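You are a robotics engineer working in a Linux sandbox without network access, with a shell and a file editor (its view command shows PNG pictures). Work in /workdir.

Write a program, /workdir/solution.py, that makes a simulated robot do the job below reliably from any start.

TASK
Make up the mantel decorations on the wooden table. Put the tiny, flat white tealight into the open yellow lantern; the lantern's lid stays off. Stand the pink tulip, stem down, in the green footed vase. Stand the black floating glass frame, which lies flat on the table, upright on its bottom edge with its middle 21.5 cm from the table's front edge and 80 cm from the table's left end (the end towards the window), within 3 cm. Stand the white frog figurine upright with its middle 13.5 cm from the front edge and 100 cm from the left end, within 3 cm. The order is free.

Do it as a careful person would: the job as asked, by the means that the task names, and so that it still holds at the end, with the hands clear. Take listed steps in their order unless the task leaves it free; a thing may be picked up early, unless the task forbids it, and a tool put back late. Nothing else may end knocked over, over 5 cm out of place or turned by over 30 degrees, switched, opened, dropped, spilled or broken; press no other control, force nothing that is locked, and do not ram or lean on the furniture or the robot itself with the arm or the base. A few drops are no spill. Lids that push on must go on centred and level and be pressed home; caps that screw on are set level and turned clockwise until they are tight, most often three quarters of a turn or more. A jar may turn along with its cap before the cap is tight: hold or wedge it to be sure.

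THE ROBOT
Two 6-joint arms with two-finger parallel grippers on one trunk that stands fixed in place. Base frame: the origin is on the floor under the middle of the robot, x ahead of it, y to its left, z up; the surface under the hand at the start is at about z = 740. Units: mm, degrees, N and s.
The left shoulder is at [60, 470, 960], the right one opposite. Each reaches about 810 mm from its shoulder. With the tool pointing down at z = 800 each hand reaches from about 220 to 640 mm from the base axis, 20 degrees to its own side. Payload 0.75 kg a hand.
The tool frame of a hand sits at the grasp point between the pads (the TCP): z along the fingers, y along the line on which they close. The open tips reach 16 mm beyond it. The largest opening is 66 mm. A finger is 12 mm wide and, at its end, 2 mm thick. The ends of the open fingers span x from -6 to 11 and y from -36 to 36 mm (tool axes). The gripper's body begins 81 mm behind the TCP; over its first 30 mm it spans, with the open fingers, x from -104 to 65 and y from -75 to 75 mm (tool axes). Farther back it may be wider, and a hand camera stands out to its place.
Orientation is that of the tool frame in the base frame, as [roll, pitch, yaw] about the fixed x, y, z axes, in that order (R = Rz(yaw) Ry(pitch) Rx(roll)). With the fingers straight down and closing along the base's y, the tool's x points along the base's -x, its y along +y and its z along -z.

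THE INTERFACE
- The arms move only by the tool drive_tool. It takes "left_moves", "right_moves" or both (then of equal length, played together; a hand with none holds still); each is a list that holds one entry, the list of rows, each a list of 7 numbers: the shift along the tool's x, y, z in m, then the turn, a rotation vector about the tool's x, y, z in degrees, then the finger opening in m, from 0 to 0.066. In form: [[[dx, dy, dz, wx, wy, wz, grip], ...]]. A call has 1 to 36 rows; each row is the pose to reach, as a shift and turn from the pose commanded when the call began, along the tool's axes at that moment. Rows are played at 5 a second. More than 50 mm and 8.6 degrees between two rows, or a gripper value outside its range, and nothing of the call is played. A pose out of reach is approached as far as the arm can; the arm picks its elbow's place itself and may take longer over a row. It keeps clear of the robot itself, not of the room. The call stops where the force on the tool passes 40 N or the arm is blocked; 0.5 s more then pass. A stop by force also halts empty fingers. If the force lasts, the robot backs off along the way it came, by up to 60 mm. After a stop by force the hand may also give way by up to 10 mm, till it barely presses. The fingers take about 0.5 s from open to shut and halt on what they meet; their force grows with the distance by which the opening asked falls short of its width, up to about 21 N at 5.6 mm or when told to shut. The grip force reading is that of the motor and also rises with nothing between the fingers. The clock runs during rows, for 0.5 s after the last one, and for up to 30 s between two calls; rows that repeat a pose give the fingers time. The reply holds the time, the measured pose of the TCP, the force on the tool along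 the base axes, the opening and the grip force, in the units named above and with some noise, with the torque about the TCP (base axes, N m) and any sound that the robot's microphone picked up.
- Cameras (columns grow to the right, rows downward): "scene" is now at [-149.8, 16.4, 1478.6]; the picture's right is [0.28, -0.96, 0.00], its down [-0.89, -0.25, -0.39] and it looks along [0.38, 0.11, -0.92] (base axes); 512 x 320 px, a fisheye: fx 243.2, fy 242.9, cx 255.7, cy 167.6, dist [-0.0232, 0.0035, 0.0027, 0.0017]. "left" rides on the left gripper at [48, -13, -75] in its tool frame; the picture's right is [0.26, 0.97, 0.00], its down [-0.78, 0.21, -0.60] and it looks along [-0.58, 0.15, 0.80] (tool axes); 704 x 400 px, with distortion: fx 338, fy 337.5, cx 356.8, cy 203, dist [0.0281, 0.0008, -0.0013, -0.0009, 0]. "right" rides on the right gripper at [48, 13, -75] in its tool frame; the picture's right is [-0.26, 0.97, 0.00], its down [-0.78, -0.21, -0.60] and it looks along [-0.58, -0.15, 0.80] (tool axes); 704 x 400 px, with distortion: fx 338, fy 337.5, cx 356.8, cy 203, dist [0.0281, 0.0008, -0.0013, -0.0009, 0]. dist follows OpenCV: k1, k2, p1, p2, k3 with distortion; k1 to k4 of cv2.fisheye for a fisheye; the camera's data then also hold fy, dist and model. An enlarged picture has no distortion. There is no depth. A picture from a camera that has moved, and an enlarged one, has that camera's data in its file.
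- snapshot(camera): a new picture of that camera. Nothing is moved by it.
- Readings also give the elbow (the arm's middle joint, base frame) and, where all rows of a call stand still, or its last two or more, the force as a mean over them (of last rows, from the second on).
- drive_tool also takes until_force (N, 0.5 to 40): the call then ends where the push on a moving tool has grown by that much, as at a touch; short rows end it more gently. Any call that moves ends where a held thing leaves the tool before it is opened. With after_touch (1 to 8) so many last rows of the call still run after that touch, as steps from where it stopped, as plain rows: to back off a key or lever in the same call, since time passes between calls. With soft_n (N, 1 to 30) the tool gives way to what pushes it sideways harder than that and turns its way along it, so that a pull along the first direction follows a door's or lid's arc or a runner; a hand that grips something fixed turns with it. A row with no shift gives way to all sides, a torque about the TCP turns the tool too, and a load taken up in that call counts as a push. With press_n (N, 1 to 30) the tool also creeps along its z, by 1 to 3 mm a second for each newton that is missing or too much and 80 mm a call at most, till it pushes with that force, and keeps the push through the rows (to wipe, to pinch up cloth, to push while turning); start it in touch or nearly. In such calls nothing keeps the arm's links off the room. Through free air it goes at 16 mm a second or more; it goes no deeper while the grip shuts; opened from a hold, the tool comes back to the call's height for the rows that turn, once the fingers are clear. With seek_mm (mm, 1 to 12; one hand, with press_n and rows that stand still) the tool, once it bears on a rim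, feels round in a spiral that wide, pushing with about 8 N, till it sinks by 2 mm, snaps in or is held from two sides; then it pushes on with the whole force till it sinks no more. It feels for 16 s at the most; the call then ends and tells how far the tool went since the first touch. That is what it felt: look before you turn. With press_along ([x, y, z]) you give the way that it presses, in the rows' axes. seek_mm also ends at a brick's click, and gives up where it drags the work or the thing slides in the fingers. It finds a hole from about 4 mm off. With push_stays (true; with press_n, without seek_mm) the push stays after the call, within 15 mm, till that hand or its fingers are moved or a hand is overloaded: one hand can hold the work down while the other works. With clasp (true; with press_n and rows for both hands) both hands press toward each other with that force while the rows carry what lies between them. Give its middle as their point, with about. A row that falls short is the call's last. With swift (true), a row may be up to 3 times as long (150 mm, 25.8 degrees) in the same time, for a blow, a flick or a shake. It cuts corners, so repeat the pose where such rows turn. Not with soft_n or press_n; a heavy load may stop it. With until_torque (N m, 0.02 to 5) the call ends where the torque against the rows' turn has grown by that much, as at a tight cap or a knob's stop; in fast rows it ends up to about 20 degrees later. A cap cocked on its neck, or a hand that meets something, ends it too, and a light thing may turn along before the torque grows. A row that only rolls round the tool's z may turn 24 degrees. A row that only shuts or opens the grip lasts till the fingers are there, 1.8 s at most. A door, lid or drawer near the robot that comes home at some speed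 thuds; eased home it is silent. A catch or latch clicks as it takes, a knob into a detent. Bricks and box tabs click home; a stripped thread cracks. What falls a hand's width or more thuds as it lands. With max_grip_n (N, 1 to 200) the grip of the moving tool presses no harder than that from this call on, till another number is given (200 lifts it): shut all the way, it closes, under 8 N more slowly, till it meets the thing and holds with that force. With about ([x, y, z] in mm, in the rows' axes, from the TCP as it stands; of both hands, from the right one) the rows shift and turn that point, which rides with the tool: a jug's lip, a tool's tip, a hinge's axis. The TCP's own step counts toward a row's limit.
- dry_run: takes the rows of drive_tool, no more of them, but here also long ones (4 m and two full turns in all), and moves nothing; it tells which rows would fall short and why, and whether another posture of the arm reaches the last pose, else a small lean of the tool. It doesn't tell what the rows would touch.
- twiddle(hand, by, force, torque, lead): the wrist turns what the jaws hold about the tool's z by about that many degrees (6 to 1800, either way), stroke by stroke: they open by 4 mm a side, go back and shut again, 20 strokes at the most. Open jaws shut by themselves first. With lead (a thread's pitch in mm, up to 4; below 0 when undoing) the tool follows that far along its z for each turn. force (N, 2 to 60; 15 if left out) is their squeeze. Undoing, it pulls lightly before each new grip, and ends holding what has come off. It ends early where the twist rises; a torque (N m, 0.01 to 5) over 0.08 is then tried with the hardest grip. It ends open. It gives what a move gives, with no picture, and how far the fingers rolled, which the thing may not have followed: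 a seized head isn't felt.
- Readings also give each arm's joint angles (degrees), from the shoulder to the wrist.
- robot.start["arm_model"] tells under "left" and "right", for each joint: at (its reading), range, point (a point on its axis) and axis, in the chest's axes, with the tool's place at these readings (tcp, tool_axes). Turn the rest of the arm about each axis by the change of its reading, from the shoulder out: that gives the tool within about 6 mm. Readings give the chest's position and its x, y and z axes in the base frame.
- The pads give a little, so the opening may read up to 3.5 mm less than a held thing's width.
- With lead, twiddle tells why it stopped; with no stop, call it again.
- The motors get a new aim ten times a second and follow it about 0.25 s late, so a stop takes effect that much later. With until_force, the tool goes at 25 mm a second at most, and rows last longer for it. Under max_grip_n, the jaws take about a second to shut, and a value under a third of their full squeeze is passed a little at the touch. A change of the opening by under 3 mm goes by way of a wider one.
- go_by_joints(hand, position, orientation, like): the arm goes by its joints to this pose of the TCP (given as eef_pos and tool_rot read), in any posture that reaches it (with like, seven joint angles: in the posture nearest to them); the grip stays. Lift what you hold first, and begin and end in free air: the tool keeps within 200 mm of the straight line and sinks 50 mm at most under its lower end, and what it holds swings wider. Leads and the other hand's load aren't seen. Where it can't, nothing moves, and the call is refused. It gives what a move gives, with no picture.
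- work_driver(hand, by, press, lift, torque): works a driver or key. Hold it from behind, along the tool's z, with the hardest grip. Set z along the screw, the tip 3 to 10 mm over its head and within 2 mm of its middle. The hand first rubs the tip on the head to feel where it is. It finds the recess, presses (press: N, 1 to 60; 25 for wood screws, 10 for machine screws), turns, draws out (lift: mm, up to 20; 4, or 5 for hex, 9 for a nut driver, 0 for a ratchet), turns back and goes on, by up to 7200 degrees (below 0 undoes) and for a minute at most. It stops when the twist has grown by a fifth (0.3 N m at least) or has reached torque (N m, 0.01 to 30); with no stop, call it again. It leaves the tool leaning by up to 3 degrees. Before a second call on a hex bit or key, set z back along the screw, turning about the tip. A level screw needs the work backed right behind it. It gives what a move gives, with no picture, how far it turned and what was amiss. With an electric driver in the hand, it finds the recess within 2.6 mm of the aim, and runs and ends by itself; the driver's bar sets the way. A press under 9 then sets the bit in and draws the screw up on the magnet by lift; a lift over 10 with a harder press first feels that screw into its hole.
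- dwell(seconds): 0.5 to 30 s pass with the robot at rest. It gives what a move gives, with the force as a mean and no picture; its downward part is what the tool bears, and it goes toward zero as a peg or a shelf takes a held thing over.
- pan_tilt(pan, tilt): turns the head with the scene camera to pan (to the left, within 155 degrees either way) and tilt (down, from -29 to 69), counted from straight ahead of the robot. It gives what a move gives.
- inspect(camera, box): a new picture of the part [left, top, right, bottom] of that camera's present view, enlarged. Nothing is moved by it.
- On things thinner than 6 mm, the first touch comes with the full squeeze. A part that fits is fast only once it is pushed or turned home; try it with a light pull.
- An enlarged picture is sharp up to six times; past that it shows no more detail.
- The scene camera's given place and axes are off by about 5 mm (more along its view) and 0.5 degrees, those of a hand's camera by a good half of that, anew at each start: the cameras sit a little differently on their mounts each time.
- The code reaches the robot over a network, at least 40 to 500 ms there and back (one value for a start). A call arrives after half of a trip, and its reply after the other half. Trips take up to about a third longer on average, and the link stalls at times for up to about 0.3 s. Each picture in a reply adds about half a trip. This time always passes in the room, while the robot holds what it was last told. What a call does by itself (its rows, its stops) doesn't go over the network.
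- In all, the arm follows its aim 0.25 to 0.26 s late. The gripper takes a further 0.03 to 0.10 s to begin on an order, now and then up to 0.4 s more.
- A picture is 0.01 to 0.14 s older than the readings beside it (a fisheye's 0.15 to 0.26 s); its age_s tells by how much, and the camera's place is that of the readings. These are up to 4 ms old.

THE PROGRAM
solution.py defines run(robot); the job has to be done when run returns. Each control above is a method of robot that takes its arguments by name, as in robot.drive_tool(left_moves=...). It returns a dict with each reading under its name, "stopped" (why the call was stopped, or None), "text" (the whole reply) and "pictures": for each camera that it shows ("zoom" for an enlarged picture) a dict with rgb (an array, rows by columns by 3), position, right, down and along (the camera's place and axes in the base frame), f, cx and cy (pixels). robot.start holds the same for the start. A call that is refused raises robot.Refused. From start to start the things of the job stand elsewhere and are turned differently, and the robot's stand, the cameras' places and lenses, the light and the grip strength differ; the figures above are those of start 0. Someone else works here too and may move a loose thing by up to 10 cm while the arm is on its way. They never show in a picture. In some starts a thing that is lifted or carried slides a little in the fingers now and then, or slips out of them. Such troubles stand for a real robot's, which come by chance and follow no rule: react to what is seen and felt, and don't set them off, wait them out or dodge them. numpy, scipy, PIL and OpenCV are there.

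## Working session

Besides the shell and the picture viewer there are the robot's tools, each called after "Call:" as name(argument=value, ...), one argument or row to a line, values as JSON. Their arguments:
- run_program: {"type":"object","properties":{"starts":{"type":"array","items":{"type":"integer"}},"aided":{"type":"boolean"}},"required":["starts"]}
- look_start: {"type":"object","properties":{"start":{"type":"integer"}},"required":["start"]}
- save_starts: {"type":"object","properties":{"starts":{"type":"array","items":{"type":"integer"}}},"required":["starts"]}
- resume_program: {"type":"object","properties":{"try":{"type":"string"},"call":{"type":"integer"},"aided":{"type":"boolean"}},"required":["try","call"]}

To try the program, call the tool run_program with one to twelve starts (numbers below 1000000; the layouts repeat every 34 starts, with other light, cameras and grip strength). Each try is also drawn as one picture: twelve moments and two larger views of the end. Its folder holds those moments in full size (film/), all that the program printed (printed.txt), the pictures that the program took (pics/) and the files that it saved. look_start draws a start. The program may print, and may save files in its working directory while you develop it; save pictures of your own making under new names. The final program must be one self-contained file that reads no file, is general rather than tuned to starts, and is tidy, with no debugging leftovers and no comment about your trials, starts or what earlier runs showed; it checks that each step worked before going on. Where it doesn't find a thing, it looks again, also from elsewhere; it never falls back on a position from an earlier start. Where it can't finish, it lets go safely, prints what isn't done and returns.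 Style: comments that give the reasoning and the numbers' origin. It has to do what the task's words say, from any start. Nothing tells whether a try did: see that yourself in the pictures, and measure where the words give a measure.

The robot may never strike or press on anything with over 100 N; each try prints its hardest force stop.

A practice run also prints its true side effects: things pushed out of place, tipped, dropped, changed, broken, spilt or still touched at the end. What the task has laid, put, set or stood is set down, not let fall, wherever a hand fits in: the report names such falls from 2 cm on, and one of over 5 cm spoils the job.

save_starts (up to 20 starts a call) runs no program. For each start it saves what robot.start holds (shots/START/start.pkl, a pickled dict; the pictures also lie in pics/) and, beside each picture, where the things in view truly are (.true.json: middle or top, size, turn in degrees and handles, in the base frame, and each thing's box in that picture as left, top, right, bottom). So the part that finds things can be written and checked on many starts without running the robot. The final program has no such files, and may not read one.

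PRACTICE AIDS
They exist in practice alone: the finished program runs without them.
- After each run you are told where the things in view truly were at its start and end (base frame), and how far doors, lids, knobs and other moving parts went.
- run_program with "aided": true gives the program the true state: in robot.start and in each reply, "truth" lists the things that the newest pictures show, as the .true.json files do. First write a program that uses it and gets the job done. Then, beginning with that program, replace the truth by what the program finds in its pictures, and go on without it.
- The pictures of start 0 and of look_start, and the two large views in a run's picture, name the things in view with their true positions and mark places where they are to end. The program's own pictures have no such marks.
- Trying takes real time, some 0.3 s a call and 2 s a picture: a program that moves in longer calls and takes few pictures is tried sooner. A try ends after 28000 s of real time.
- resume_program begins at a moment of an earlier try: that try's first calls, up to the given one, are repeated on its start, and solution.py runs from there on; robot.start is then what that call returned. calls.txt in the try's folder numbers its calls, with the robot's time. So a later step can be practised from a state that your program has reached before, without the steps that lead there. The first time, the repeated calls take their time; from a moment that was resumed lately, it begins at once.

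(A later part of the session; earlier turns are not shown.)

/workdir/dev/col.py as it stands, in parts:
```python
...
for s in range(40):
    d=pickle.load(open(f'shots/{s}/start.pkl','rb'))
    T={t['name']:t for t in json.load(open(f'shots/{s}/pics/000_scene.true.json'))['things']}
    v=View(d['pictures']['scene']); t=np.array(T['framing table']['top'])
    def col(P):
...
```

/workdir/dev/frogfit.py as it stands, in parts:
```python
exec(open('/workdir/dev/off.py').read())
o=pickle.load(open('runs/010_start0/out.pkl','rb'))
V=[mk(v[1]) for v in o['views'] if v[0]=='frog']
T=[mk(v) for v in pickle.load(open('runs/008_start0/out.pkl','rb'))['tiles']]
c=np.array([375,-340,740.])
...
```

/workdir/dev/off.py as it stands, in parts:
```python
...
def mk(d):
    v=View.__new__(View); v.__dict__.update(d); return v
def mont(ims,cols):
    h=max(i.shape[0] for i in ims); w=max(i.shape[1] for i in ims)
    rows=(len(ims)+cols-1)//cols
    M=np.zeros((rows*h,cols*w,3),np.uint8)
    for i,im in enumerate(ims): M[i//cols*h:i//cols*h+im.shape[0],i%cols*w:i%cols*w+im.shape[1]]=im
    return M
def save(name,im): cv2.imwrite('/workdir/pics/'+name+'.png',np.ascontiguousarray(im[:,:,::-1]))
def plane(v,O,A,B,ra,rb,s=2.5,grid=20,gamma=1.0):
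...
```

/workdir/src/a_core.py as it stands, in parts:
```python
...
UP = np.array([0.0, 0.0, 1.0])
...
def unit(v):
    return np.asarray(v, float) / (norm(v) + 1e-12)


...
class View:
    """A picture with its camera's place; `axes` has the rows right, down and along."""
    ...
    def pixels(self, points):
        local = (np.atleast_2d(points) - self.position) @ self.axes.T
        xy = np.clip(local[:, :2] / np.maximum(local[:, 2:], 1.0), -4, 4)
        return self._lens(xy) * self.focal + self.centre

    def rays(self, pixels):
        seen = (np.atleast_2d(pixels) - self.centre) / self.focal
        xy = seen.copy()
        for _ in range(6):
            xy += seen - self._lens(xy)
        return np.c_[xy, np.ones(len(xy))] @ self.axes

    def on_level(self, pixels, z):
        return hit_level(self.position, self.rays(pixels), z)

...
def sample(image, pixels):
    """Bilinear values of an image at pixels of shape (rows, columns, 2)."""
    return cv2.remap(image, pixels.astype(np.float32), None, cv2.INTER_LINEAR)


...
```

View /workdir/pics/a.png

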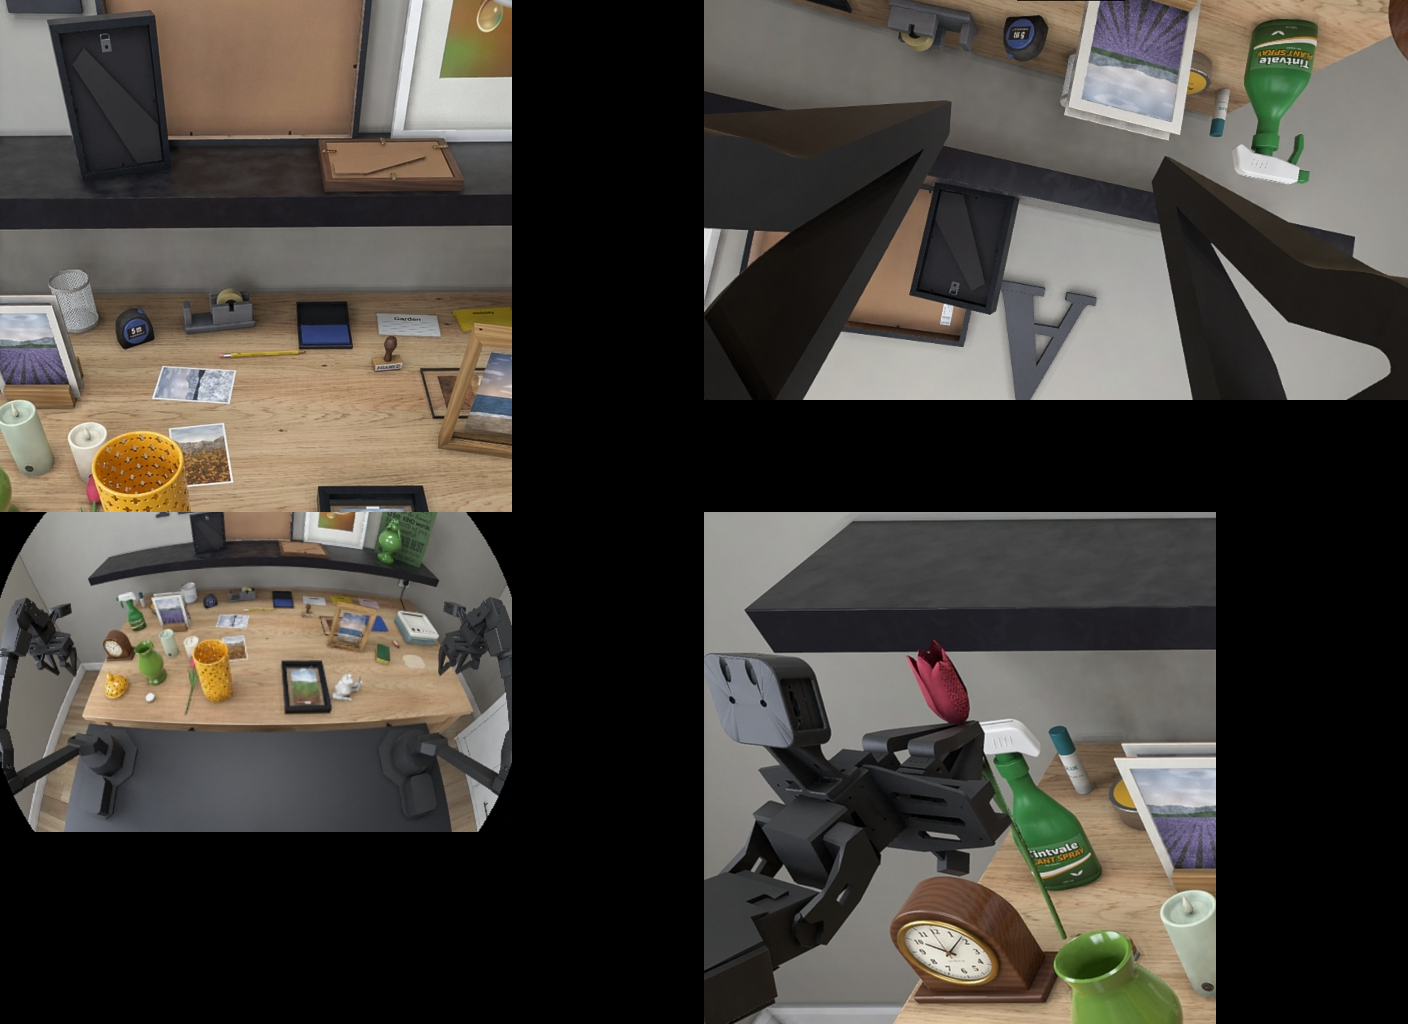

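View /workdir/pics/b.png

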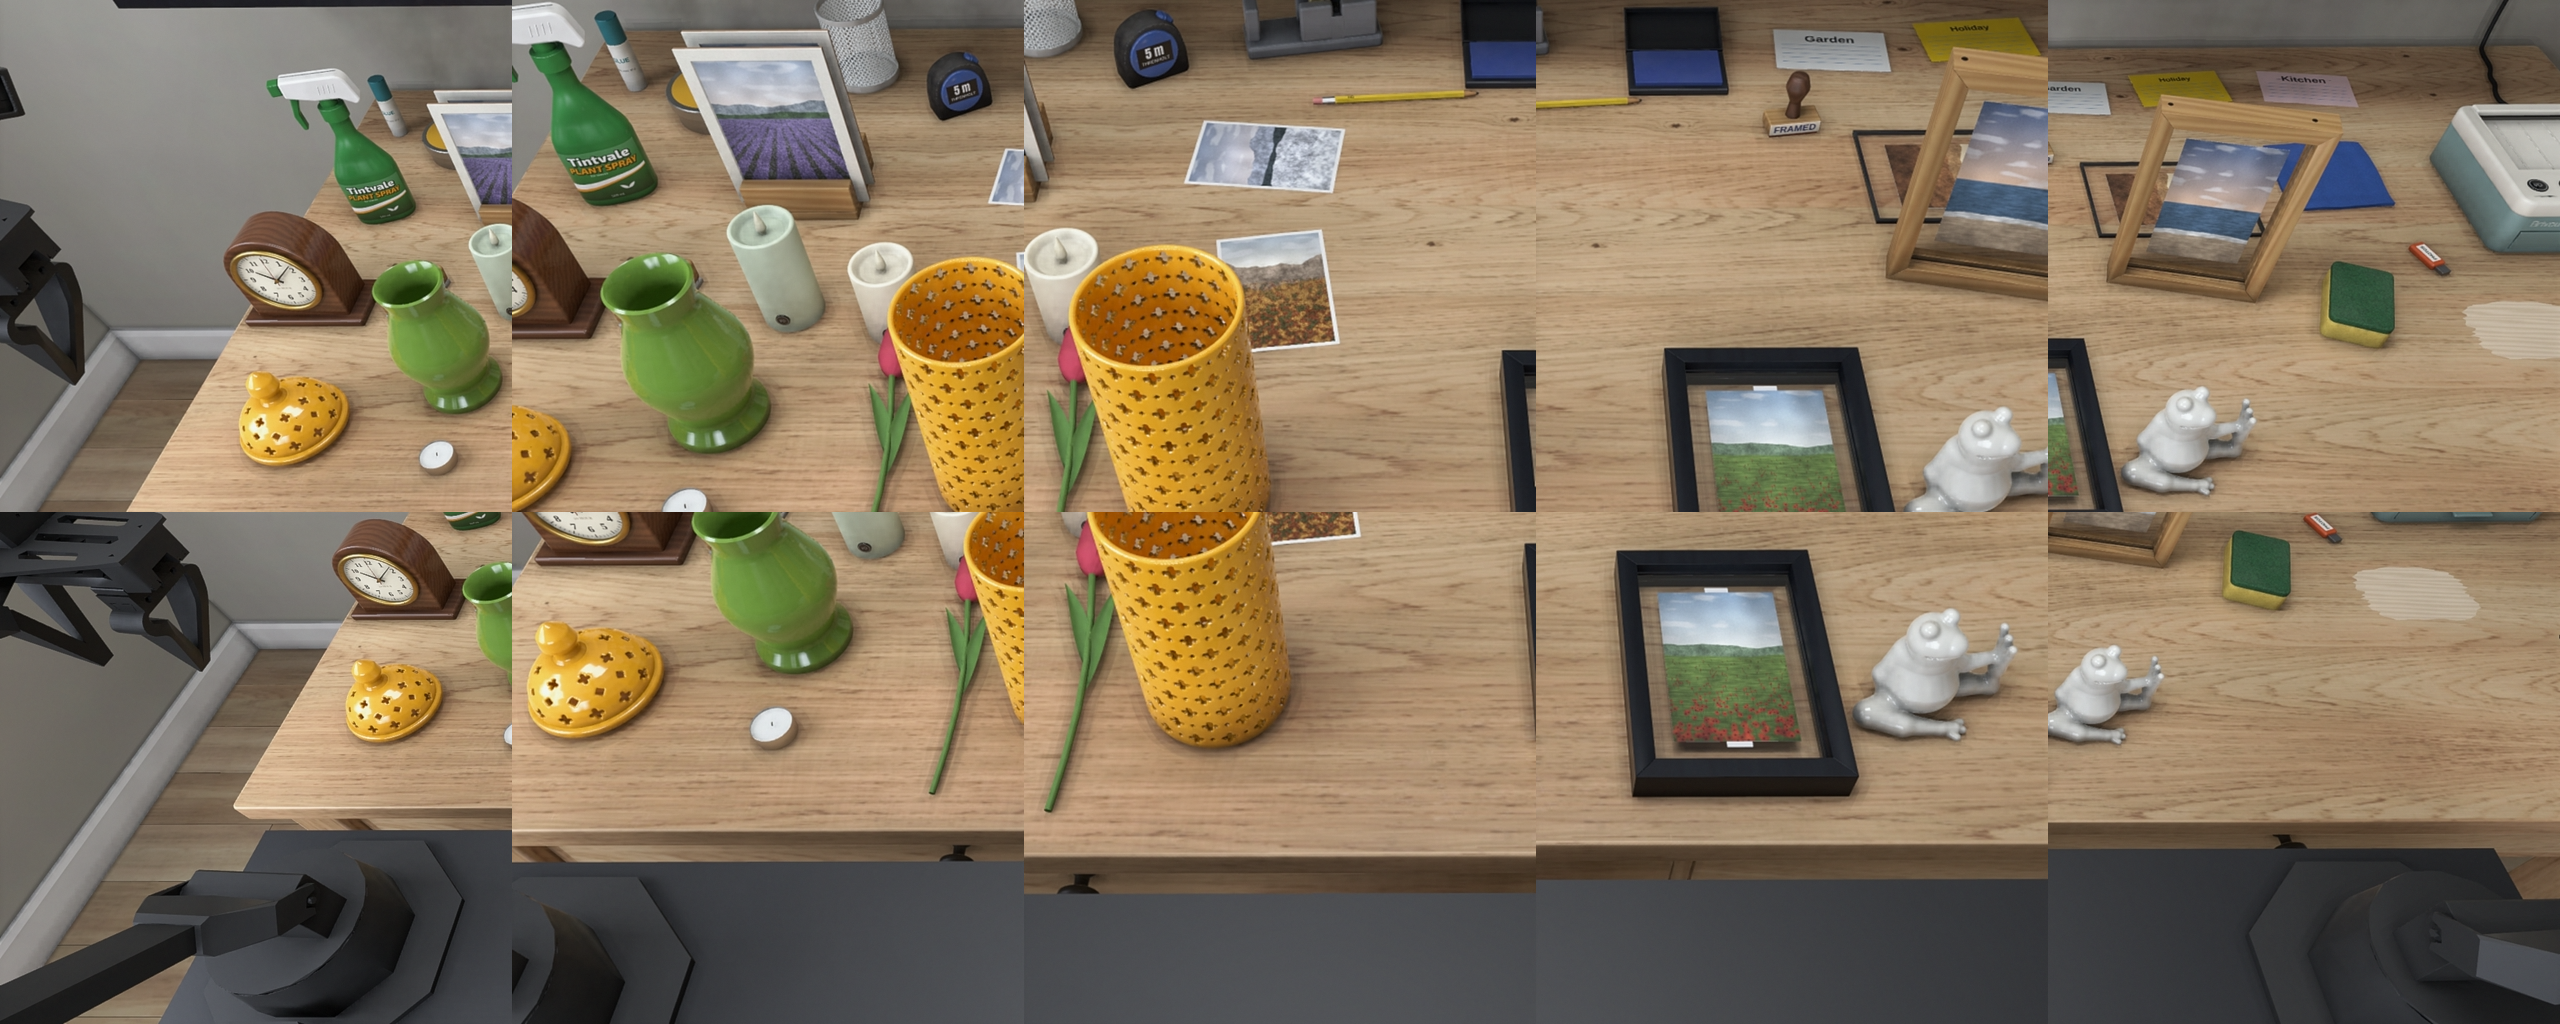

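```bash
cd /workdir && cat > /tmp/t.py <<'E'
exec(open('/workdir/dev/off.py').read())
import json
o=pickle.load(open('runs/011_start0/out.pkl','rb'))
V=[mk(v[1]) for v in o['views']]
p=pickle.load(open('runs/008_start0/out.pkl','rb'))
T=[mk(t) for t in p['tiles']]
def tri(*obs):
    A=np.zeros((3,3));b=np.zeros(3)
    for v,uv in obs:
        d=unit(v.rays(np.array(uv,float))[0]); M=np.eye(3)-np.outer(d,d); A+=M;b+=M@v.position
    return np.linalg.solve(A,b)
C=np.array([255,750,740])
print('cream top',tri((T[3],(369,262)),(V[1],(261,365)),(V[3],(296,320)),(V[5],(338,245)),(V[6],(330-0,360)))-C)
print('cream tip',tri((V[1],(259,380)),(V[5],(337,271)),(T[3],(367,254)))-C)
print('green top',tri((T[3],(250,228)),(V[2],(601,93)))-C)
print('cream rim',V[5].on_level([[286,245],[390,245],[338,207],[338,283]],830)-C)
print('green rim',V[2].on_level([[558,93],[644,93],[601,47],[601,139]],850)-C)
print('clock base',T[1].on_level([[245,322],[370,322],[378,285]],740)-C)
print('bottle base',T[1].on_level([[380,220]],740)-C)
print('holder',T[3].on_level([[235,215],[348,218]],740)-C)
print('sponge',T[0].on_level([[272,338],[338,347],[346,290]],740)-C)
print('printer',T[0].on_level([[420,255],[400,200]],740)-C)
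print('wood frame',T[0].on_level([[58,288],[210,302]],740)-C)
# shelf: intersect planes
def edge(v1,a,b,v2,c,d):
    n1=np.cross(*v1.rays([a,b]));n2=np.cross(*v2.rays([c,d]))
    return np.linalg.solve([n1,n2,[0,1,0]],[n1@v1.position,n2@v2.position,300])
print('shelf bottom',edge(V[0],(20,227),(490,224),V[4],(250,149),(640,236))-C)
print('shelf top',edge(V[0],(20,198),(490,195),V[4],(250,178),(440,221))-C)
for z in (130,140,150,160,170): print('clock top',z,T[1].on_level([[280,212]],740+z)-C)
for z in (200,220,240): print('bottle top',z,T[1].on_level([[310,72]],740+z)-C)
ims=[]
for s in (0,1,2,7,10,11,19,26,29,30,32,33):
    d=pickle.load(open(f'shots/{s}/start.pkl','rb')); v=View(d['pictures']['scene'])
    th={t['name']:t for t in json.load(open(f'shots/{s}/pics/000_scene.true.json'))['things']}
    t=th['framing table']; t=np.array(t.get('top',t.get('centre')))
    O=np.array([t[0]-320,t[1]+900,740.])
    ims.append(plane(v,O,np.array([0,-1.,0]),np.array([-1.,0,0]),(-20,1600),(-640,20),s=0.45,grid=100))
save('a',mont(ims,2))
E
python3 /tmp/t.py
```

```text
cream top [ 322.2 -478.6   82.7]
cream tip [ 329.8 -477.    91.7]
green top [ 351.7 -364.6  103.4]
cream rim [[ 321.7 -507.7   90. ]
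 [ 307.4 -451.3   90. ]
 [ 288.3 -485.4   90. ]
 [ 346.1 -472.5   90. ]]
green rim [[ 317.3 -372.7  110. ]
 [ 376.9 -358.6  110. ]
 [ 331.6 -339.8  110. ]
 [ 364.2 -394.4  110. ]]
clock base [[ 310.7   -7.     0. ]
 [ 310.1 -174.3    0. ]
 [ 379.6 -161.7    0. ]]
bottle base [[ 516.8 -118.7    0. ]]
holder [[ 490.8 -280.8    0. ]
 [ 485.  -409.3    0. ]]
sponge [[  286.4 -1285.4     0. ]
 [  272.9 -1353.1     0. ]
 [  360.5 -1394.7    -0. ]]
printer [[  418.6 -1504.4     0. ]
 [  519.2 -1521.9    -0. ]]
wood frame [[  365.2 -1063.3     0. ]
 [  341.9 -1232.7    -0. ]]
shelf bottom [ 635.5 -450.   263.2]
shelf top [ 639.2 -450.   307.8]
clock top 130 [[376.2 -97.2 130. ]]
clock top 140 [[ 363.9 -107.7  140. ]]
clock top 150 [[ 351.6 -118.2  150. ]]
clock top 160 [[ 339.3 -128.7  160. ]]
clock top 170 [[ 327.  -139.2  170. ]]
bottle top 200 [[578.2 -92.  200. ]]
bottle top 220 [[ 543.1 -115.8  220. ]]
bottle top 240 [[ 508.1 -139.7  240. ]]
```

View /workdir/pics/a.png

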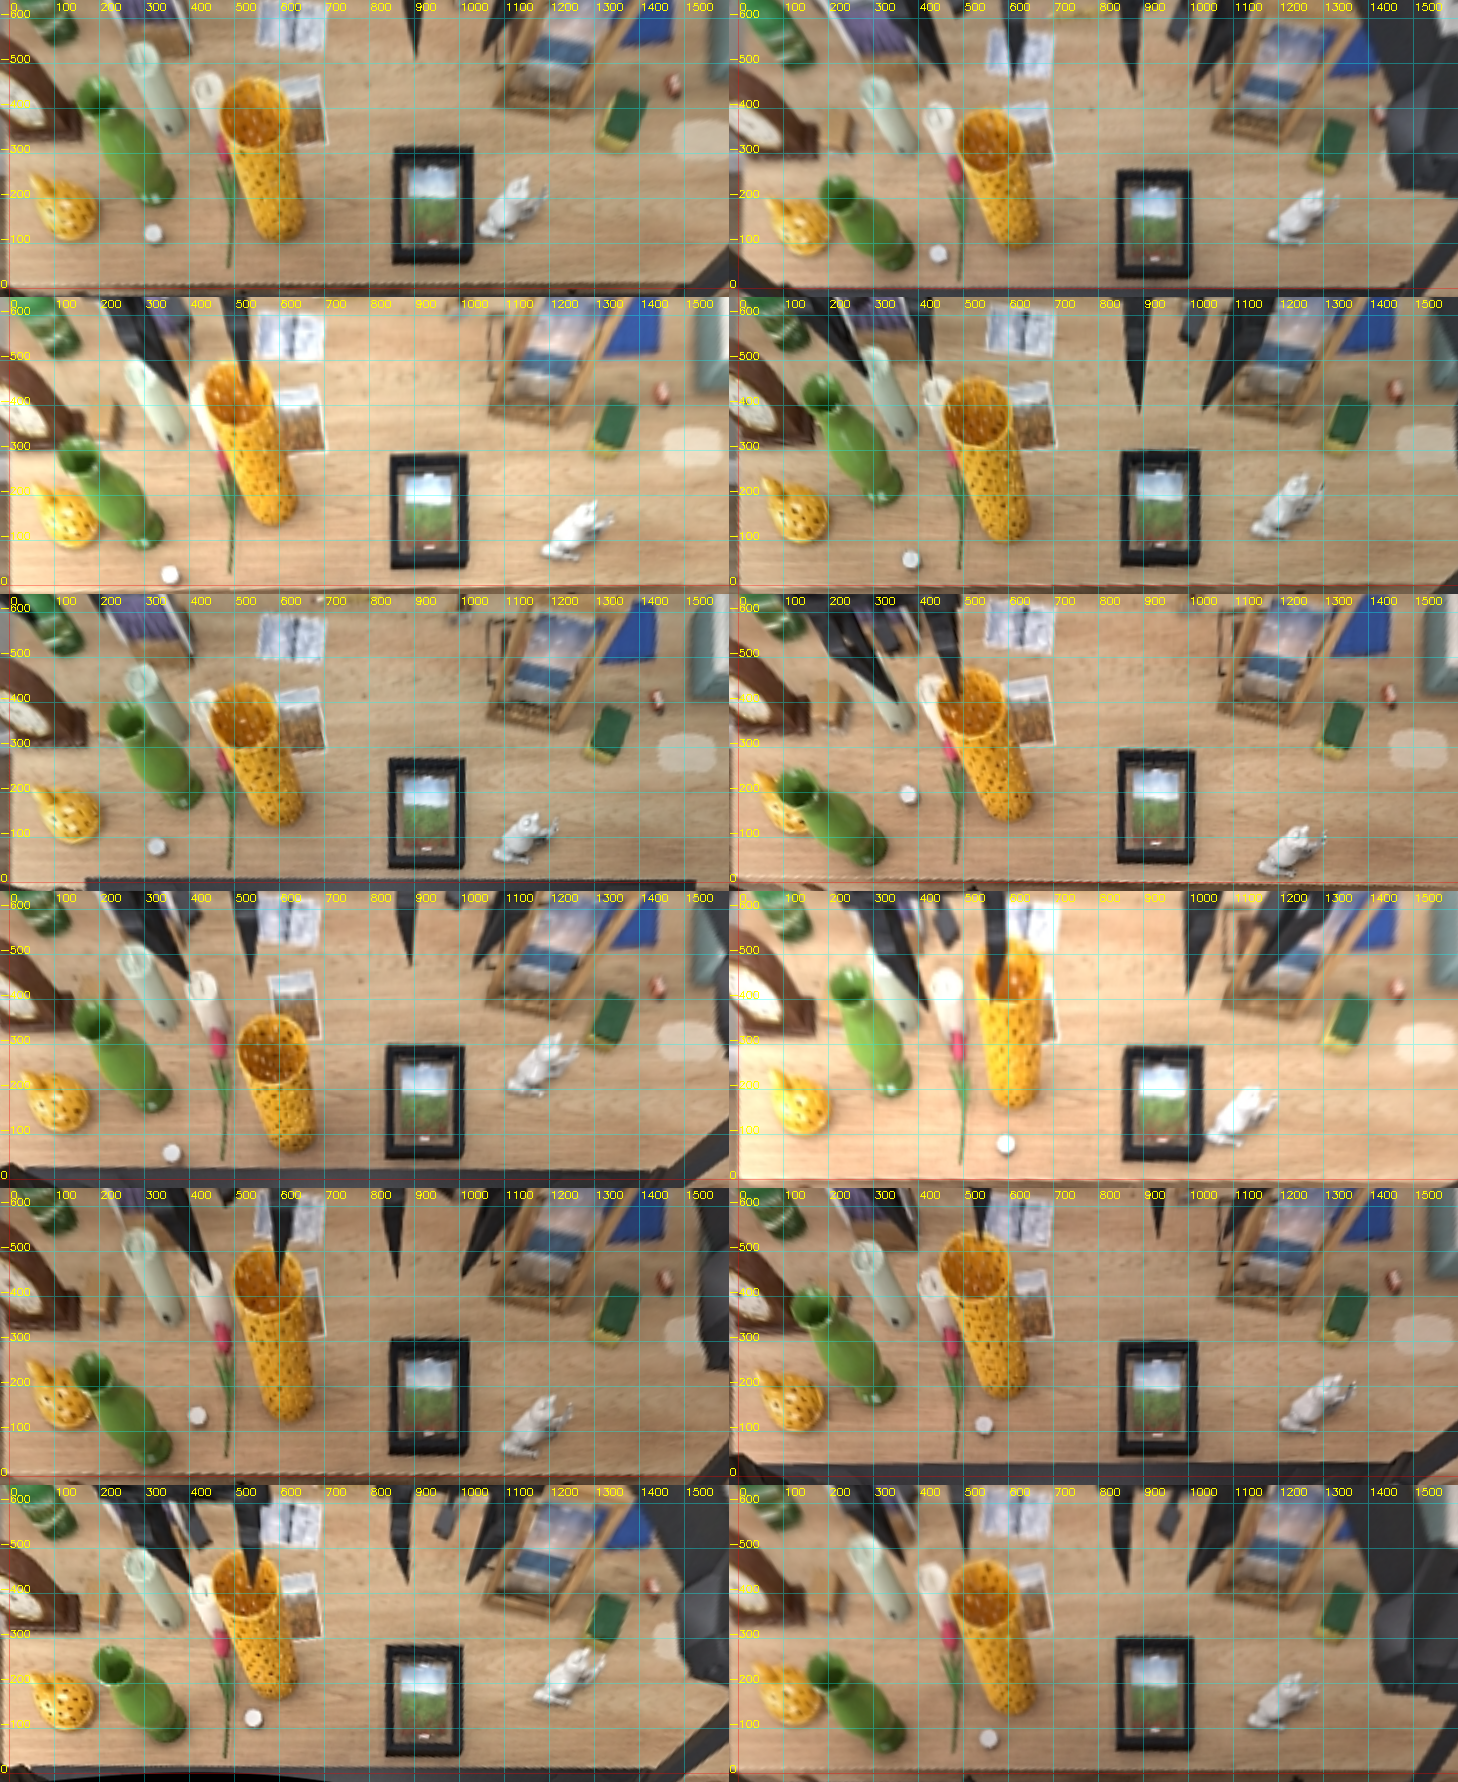

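```bash
cd /workdir && cat > /tmp/t.py <<'E'
exec(open('/workdir/dev/off.py').read())
o=pickle.load(open('runs/011_start0/out.pkl','rb'))
V=[mk(v[1]) for v in o['views']]
C=np.array([255,750,740])
for z in (1000,1050,1100,1150,1200):
    print(z,'front top',V[0].on_level([[250,197]],z)-C,'front bottom',V[0].on_level([[250,226]],z)-C,'back top',V[0].on_level([[250,140]],z)-C, 'corner',V[10].on_level([[43,97],[150,10]],z)-C)
print('table back',V[0].on_level([[250,291]],740)-C)
im=cv2.resize(((V[4].rgb/255.)**0.5*255).astype(np.uint8),None,fx=2,fy=2)
save('a',im)
E
python3 /tmp/t.py
```

```text
1000 front top [[ 747.9 -737.7  260. ]] front bottom [[ 640.6 -738.3  260. ]] back top [[1004.6 -736.3  260. ]] corner [[ 748.6  249.6  260. ]
 [1029.6  247.8  260. ]]
1050 front top [[ 632.4 -738.9  310. ]] front bottom [[ 536.1 -739.5  310. ]] back top [[ 863.1 -737.6  310. ]] corner [[633.1 148.1 310. ]
 [885.5 146.4 310. ]]
1100 front top [[ 517.  -740.1  360. ]] front bottom [[ 431.6 -740.6  360. ]] back top [[ 721.6 -739.   360. ]] corner [[517.6  46.5 360. ]
 [741.4  45.1 360. ]]
1150 front top [[ 401.6 -741.3  410. ]] front bottom [[ 327.  -741.7  410. ]] back top [[ 580.1 -740.3  410. ]] corner [[402.1 -55.  410. ]
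 [597.4 -56.3 410. ]]
1200 front top [[ 286.2 -742.5  460. ]] front bottom [[ 222.5 -742.9  460. ]] back top [[ 438.5 -741.7  460. ]] corner [[ 286.6 -156.5  460. ]
 [ 453.3 -157.6  460. ]]
table back [[ 880.1 -734.1    0. ]]
```

View /workdir/pics/a.png

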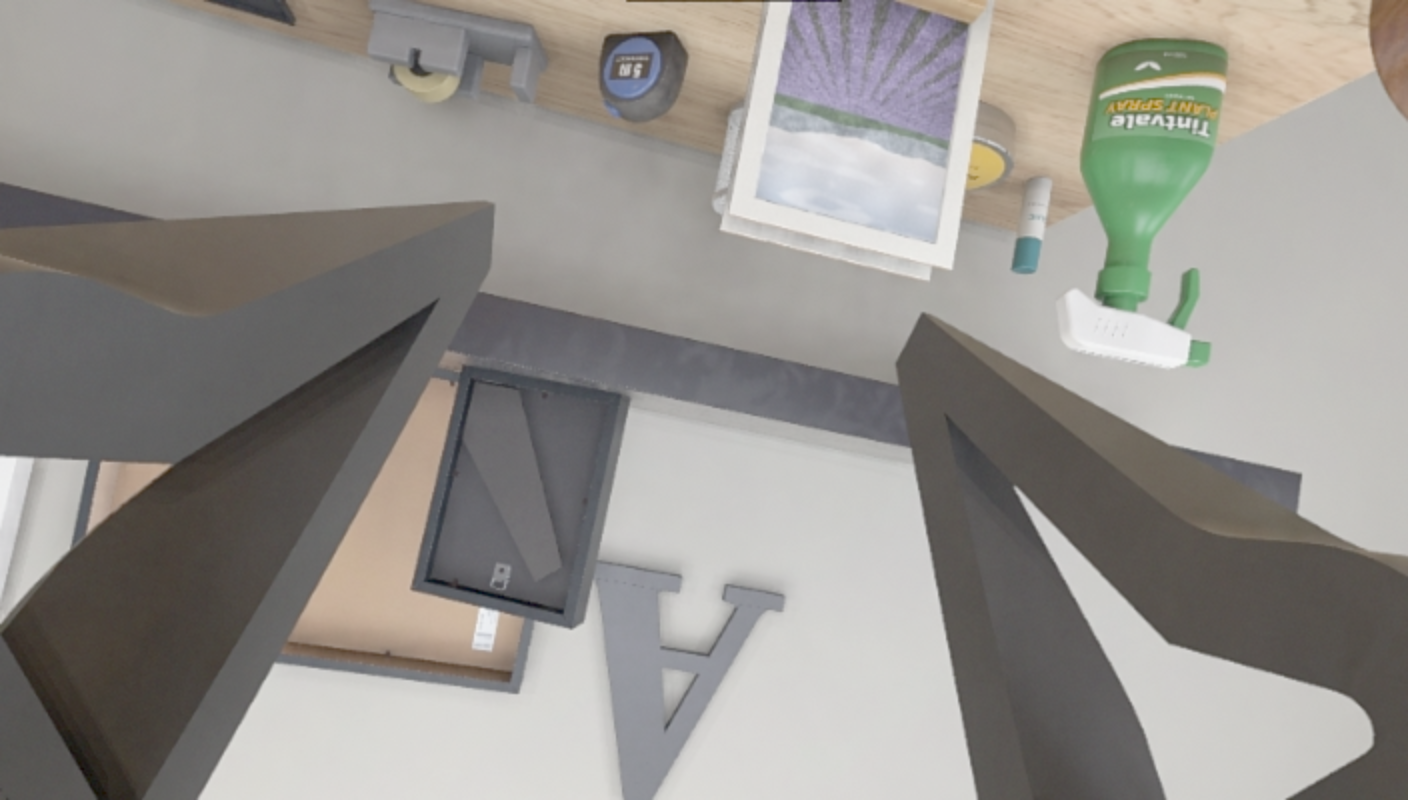

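```bash
cd /workdir && cat > /tmp/t.py <<'E'
exec(open('/workdir/dev/off.py').read())
import json
p=pickle.load(open('runs/008_start0/out.pkl','rb'))
T=[mk(t) for t in p['tiles']]
im1=plane(T[7],np.array([404,-180,756.]),np.array([0,-1.,0]),np.array([-1.,0,0]),(-120,120),(-140,140),s=2.5,grid=20)
v=T[6]; c=np.array([400,600,740.]); d=unit((c-v.position)*[1,1,0]); side=np.array([d[1],-d[0],0])
im2=plane(v,c,side,-UP,(-120,120),(-140,60),s=2.5,grid=20)
im3=plane(v,c,np.array([0,-1.,0]),np.array([-1.,0,0]),(-120,120),(-140,140),s=2.5,grid=20)
save('a',mont([im1,im2,im3],3))
np.set_printoptions(precision=2)
def feat(rgb):
    l=np.log(np.asarray(rgb,float)+4); return np.array([l[0]-l[1],l[1]-l[2],l.mean()])
for s in range(40):
    d=pickle.load(open(f'shots/{s}/start.pkl','rb')); v=View(d['pictures']['scene'])
    th={}
    for t in json.load(open(f'shots/{s}/pics/000_scene.true.json'))['things']: th.setdefault(t['name'],t)
    t=th['framing table']; t=np.array(t.get('top',t.get('centre')))
    def col(P):
        P=np.atleast_2d(P); return np.median(sample(v.rgb,v.pixels(P)[None])[0],axis=0)
    g=np.mgrid[-280:-20:10,-500:800:10].reshape(2,-1).T
    w=col(np.c_[g+t[:2],np.full(len(g),740)]); W=feat(w)
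    g=np.mgrid[-280:-200:10,560:800:10].reshape(2,-1).T
    w2=col(np.c_[g+t[:2],np.full(len(g),740)])
    rnd=np.random.default_rng(0).normal(size=(60,3))
    C=lambda n:np.array(th[n]['centre'])
    print(s,w,w2,W,'lan',feat(col(C('ceramic lantern')+rnd*20))-W,'vase',feat(col(C('footed vase')+rnd*15))-W,'frog',feat(col(C('frog figurine')+[0,12,0]+rnd*7))-W,'left',(feat(w2)-W)[:2])
E
python3 /tmp/t.py
```

```text
0 [173.  144.  109.5] [184. 150. 117.] [0.18 0.27 4.97] lan [ 0.13  0.96 -0.26] vase [-0.44  0.53 -0.42] frog [-0.19 -0.26  0.41] left [ 0.02 -0.02]
1 [167. 140. 110.] [180. 147. 103.] [0.17 0.23 4.95] lan [ 0.16  1.   -0.35] vase [-0.43  0.59 -0.65] frog [-0.18 -0.25  0.4 ] left [0.03 0.11]
2 [219. 184. 143.] [221.  182.5 139. ] [0.17 0.25 5.21] lan [ 0.17  0.99 -0.37] vase [-0.43  0.55 -0.59] frog [-0.17 -0.23  0.27] left [0.02 0.02]
3 [173. 136. 101.] [194. 149. 112.] [0.23 0.29 4.92] lan [ 0.15  0.94 -0.29] vase [-0.44  0.57 -0.49] frog [-0.18 -0.25  0.34] left [ 0.02 -0.01]
4 [227. 185. 144.] [237.5 190.  139. ] [0.2  0.24 5.23] lan [ 0.11  0.91 -0.28] vase [-0.42  0.56 -0.6 ] frog [-0.17 -0.23  0.26] left [0.02 0.06]
5 [176. 150. 119.] [192.  161.5 129. ] [0.16 0.22 5.01] lan [ 0.17  1.07 -0.43] vase [-0.43  0.6  -0.55] frog [-0.16 -0.22  0.28] left [ 0.01 -0.01]
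6 [175. 151. 121.] [188. 159. 128.] [0.14 0.22 5.02] lan [ 0.15  1.05 -0.32] vase [-0.45  0.53 -0.41] frog [-0.19 -0.25  0.37] left [ 0.02 -0.  ]
7 [172. 146. 112.] [186. 155. 120.] [0.16 0.26 4.98] lan [ 0.14  0.98 -0.32] vase [-0.45  0.53 -0.42] frog [-0.17 -0.25  0.35] left [ 0.02 -0.01]
8 [185. 153. 120.] [199. 162. 128.] [0.19 0.24 5.04] lan [ 0.14  0.91 -0.24] vase [-0.46  0.6  -0.5 ] frog [-0.18 -0.25  0.32] left [ 0.02 -0.01]
9 [172. 140. 106.] [190. 150. 113.] [0.2  0.27 4.95] lan [ 0.16  1.02 -0.39] vase [-0.41  0.58 -0.48] frog [-0.17 -0.26  0.29] left [0.03 0.01]
10 [175. 149. 117.] [189. 158. 124.] [0.16 0.23 5.  ] lan [ 0.16  0.94 -0.37] vase [-0.41  0.61 -0.6 ] frog [-0.17 -0.24  0.28] left [0.02 0.  ]
11 [188. 152. 119.] [146.5 140.   85.5] [0.21 0.24 5.04] lan [ 0.16  0.98 -0.34] vase [-0.46  0.59 -0.62] frog [-0.18 -0.22  0.13] left [-0.16  0.24]
12 [181. 150. 120.] [198. 161. 128.] [0.18 0.22 5.03] lan [ 0.15  0.96 -0.33] vase [-0.43  0.55 -0.61] frog [-0.17 -0.24  0.32] left [0.02 0.01]
13 [171. 131.  98.] [183. 137. 103.] [0.26 0.28 4.9 ] lan [ 0.12  0.88 -0.19] vase [-0.45  0.57 -0.45] frog [-0.18 -0.24  0.3 ] left [ 0.02 -0.  ]
14 [192. 169. 137.] [162.5 162.   85. ] [0.12 0.2  5.13] lan [ 0.13  0.9  -0.28] vase [-0.47  0.61 -0.61] frog [-0.17 -0.23  0.32] left [-0.12  0.42]
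15 [171. 146. 115.] [186. 156. 123.] [0.15 0.23 4.98] lan [ 0.15  0.98 -0.33] vase [-0.43  0.54 -0.46] frog [-0.17 -0.23  0.29] left [ 0.02 -0.  ]
16 [166. 148. 119.] [182. 160. 130.] [0.11 0.21 4.99] lan [ 0.16  1.02 -0.35] vase [-0.45  0.57 -0.52] frog [-0.18 -0.25  0.34] left [ 0.01 -0.01]
17 [177. 145. 111.] [187.5 150.  115.5] [0.19 0.26 4.98] lan [ 0.14  0.98 -0.33] vase [-0.4   0.54 -0.51] frog [-0.17 -0.24  0.28] left [ 0.02 -0.01]
18 [194. 159. 126.] [210. 170. 134.] [0.19 0.23 5.08] lan [ 0.12  0.89 -0.19] vase [-0.44  0.57 -0.54] frog [-0.17 -0.23  0.23] left [0.01 0.01]
19 [180. 147. 113.] [193. 156. 123.] [0.2  0.26 5.  ] lan [ 0.14  0.95 -0.31] vase [-0.44  0.59 -0.51] frog [-0.17 -0.23  0.21] left [ 0.01 -0.02]
20 [182. 147. 113.] [203. 163. 127.] [0.21 0.26 5.  ] lan [ 0.15  1.01 -0.33] vase [-0.45  0.57 -0.55] frog [-0.18 -0.25  0.34] left [ 0.01 -0.01]
21 [202. 162. 123.] [217. 171. 131.] [0.22 0.27 5.09] lan [ 0.15  0.95 -0.36] vase [-0.43  0.55 -0.49] frog [-0.17 -0.25  0.23] left [ 0.02 -0.01]
22 [171.5 133.  100. ] [180. 139. 103.] [0.25 0.28 4.91] lan [ 0.14  0.99 -0.3 ] vase [-0.45  0.56 -0.57] frog [-0.17 -0.24  0.2 ] left [0.   0.01]
23 [197. 159. 124.] [212.  167.5 129. ] [0.21 0.24 5.08] lan [ 0.14  0.88 -0.27] vase [-0.45  0.57 -0.53] frog [-0.18 -0.23  0.27] left [0.02 0.01]
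24 [179. 147. 111.] [203. 163. 123.] [0.19 0.27 4.99] lan [ 0.15  0.99 -0.37] vase [-0.43  0.57 -0.47] frog [-0.17 -0.24  0.33] left [0.02 0.  ]
25 [167. 136. 103.] [173.5 139.  106. ] [0.2  0.27 4.92] lan [ 0.14  0.97 -0.33] vase [-0.45  0.52 -0.51] frog [-0.19 -0.27  0.25] left [ 0.02 -0.01]
26 [236. 194. 152.] [253.5 206.  164. ] [0.19 0.24 5.27] lan [ 0.06  0.91 -0.27] vase [-0.43  0.5  -0.32] frog [-0.19 -0.24  0.28] left [ 0.01 -0.02]
27 [168. 137. 105.] [179.  144.  110.5] [0.2  0.26 4.93] lan [ 0.14  0.99 -0.28] vase [-0.46  0.59 -0.52] frog [-0.19 -0.25  0.38] left [ 0.01 -0.  ]
28 [194. 152. 113.] [211. 162. 122.] [0.24 0.29 5.03] lan [ 0.15  0.94 -0.32] vase [-0.42  0.58 -0.53] frog [-0.17 -0.25  0.28] left [ 0.02 -0.01]
29 [162. 129.  96.] [153. 128.  83.] [0.22 0.29 4.87] lan [ 0.14  0.97 -0.3 ] vase [-0.47  0.57 -0.57] frog [-0.18 -0.25  0.24] left [-0.05  0.13]
30 [167. 132. 102.] [184. 144. 113.] [0.23 0.25 4.91] lan [ 0.15  0.96 -0.28] vase [-0.45  0.59 -0.49] frog [-0.18 -0.22  0.18] left [ 0.01 -0.01]
31 [166. 137. 103.] [200. 161. 125.] [0.19 0.28 4.92] lan [ 0.15  0.97 -0.24] vase [-0.43  0.5  -0.39] frog [-0.17 -0.27  0.26] left [ 0.03 -0.03]
32 [183. 149. 114.] [196.  157.5 120. ] [0.2  0.26 5.01] lan [ 0.15  0.96 -0.34] vase [-0.46  0.59 -0.54] frog [-0.15 -0.21  0.08] left [0.01 0.  ]
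33 [160. 128.  98.] [176.  139.5 104. ] [0.22 0.26 4.87] lan [ 0.16  0.92 -0.29] vase [-0.46  0.62 -0.65] frog [-0.16 -0.23  0.14] left [0.01 0.03]
34 [253. 218. 167.] [254. 233. 181.] [0.15 0.26 5.36] lan [-0.03  0.96 -0.31] vase [-0.4   0.5  -0.36] frog [-0.15 -0.26  0.19] left [-0.06 -0.01]
35 [179. 141. 108.] [193.  151.5 113. ] [0.23 0.26 4.97] lan [ 0.14  0.96 -0.37] vase [-0.45  0.59 -0.61] frog [-0.18 -0.24  0.25] left [0.   0.03]
36 [187. 149. 114.] [196.5 154.  115. ] [0.22 0.26 5.02] lan [ 0.15  0.97 -0.31] vase [-0.43  0.57 -0.51] frog [-0.17 -0.23  0.28] left [0.02 0.02]
37 [179. 147. 113.] [198. 160. 126.] [0.19 0.26 5.  ] lan [ 0.14  0.93 -0.31] vase [-0.44  0.59 -0.49] frog [-0.14 -0.22  0.14] left [ 0.02 -0.02]
38 [182. 154. 121.] [192.  159.5 122. ] [0.16 0.23 5.04] lan [ 0.14  0.93 -0.25] vase [-0.45  0.53 -0.55] frog [-0.18 -0.24  0.29] left [0.02 0.03]
39 [168. 137. 105.] [189. 151. 117.] [0.2  0.26 4.93] lan [ 0.17  1.07 -0.36] vase [-0.45  0.57 -0.52] frog [-0.17 -0.24  0.33] left [ 0.02 -0.01]
```

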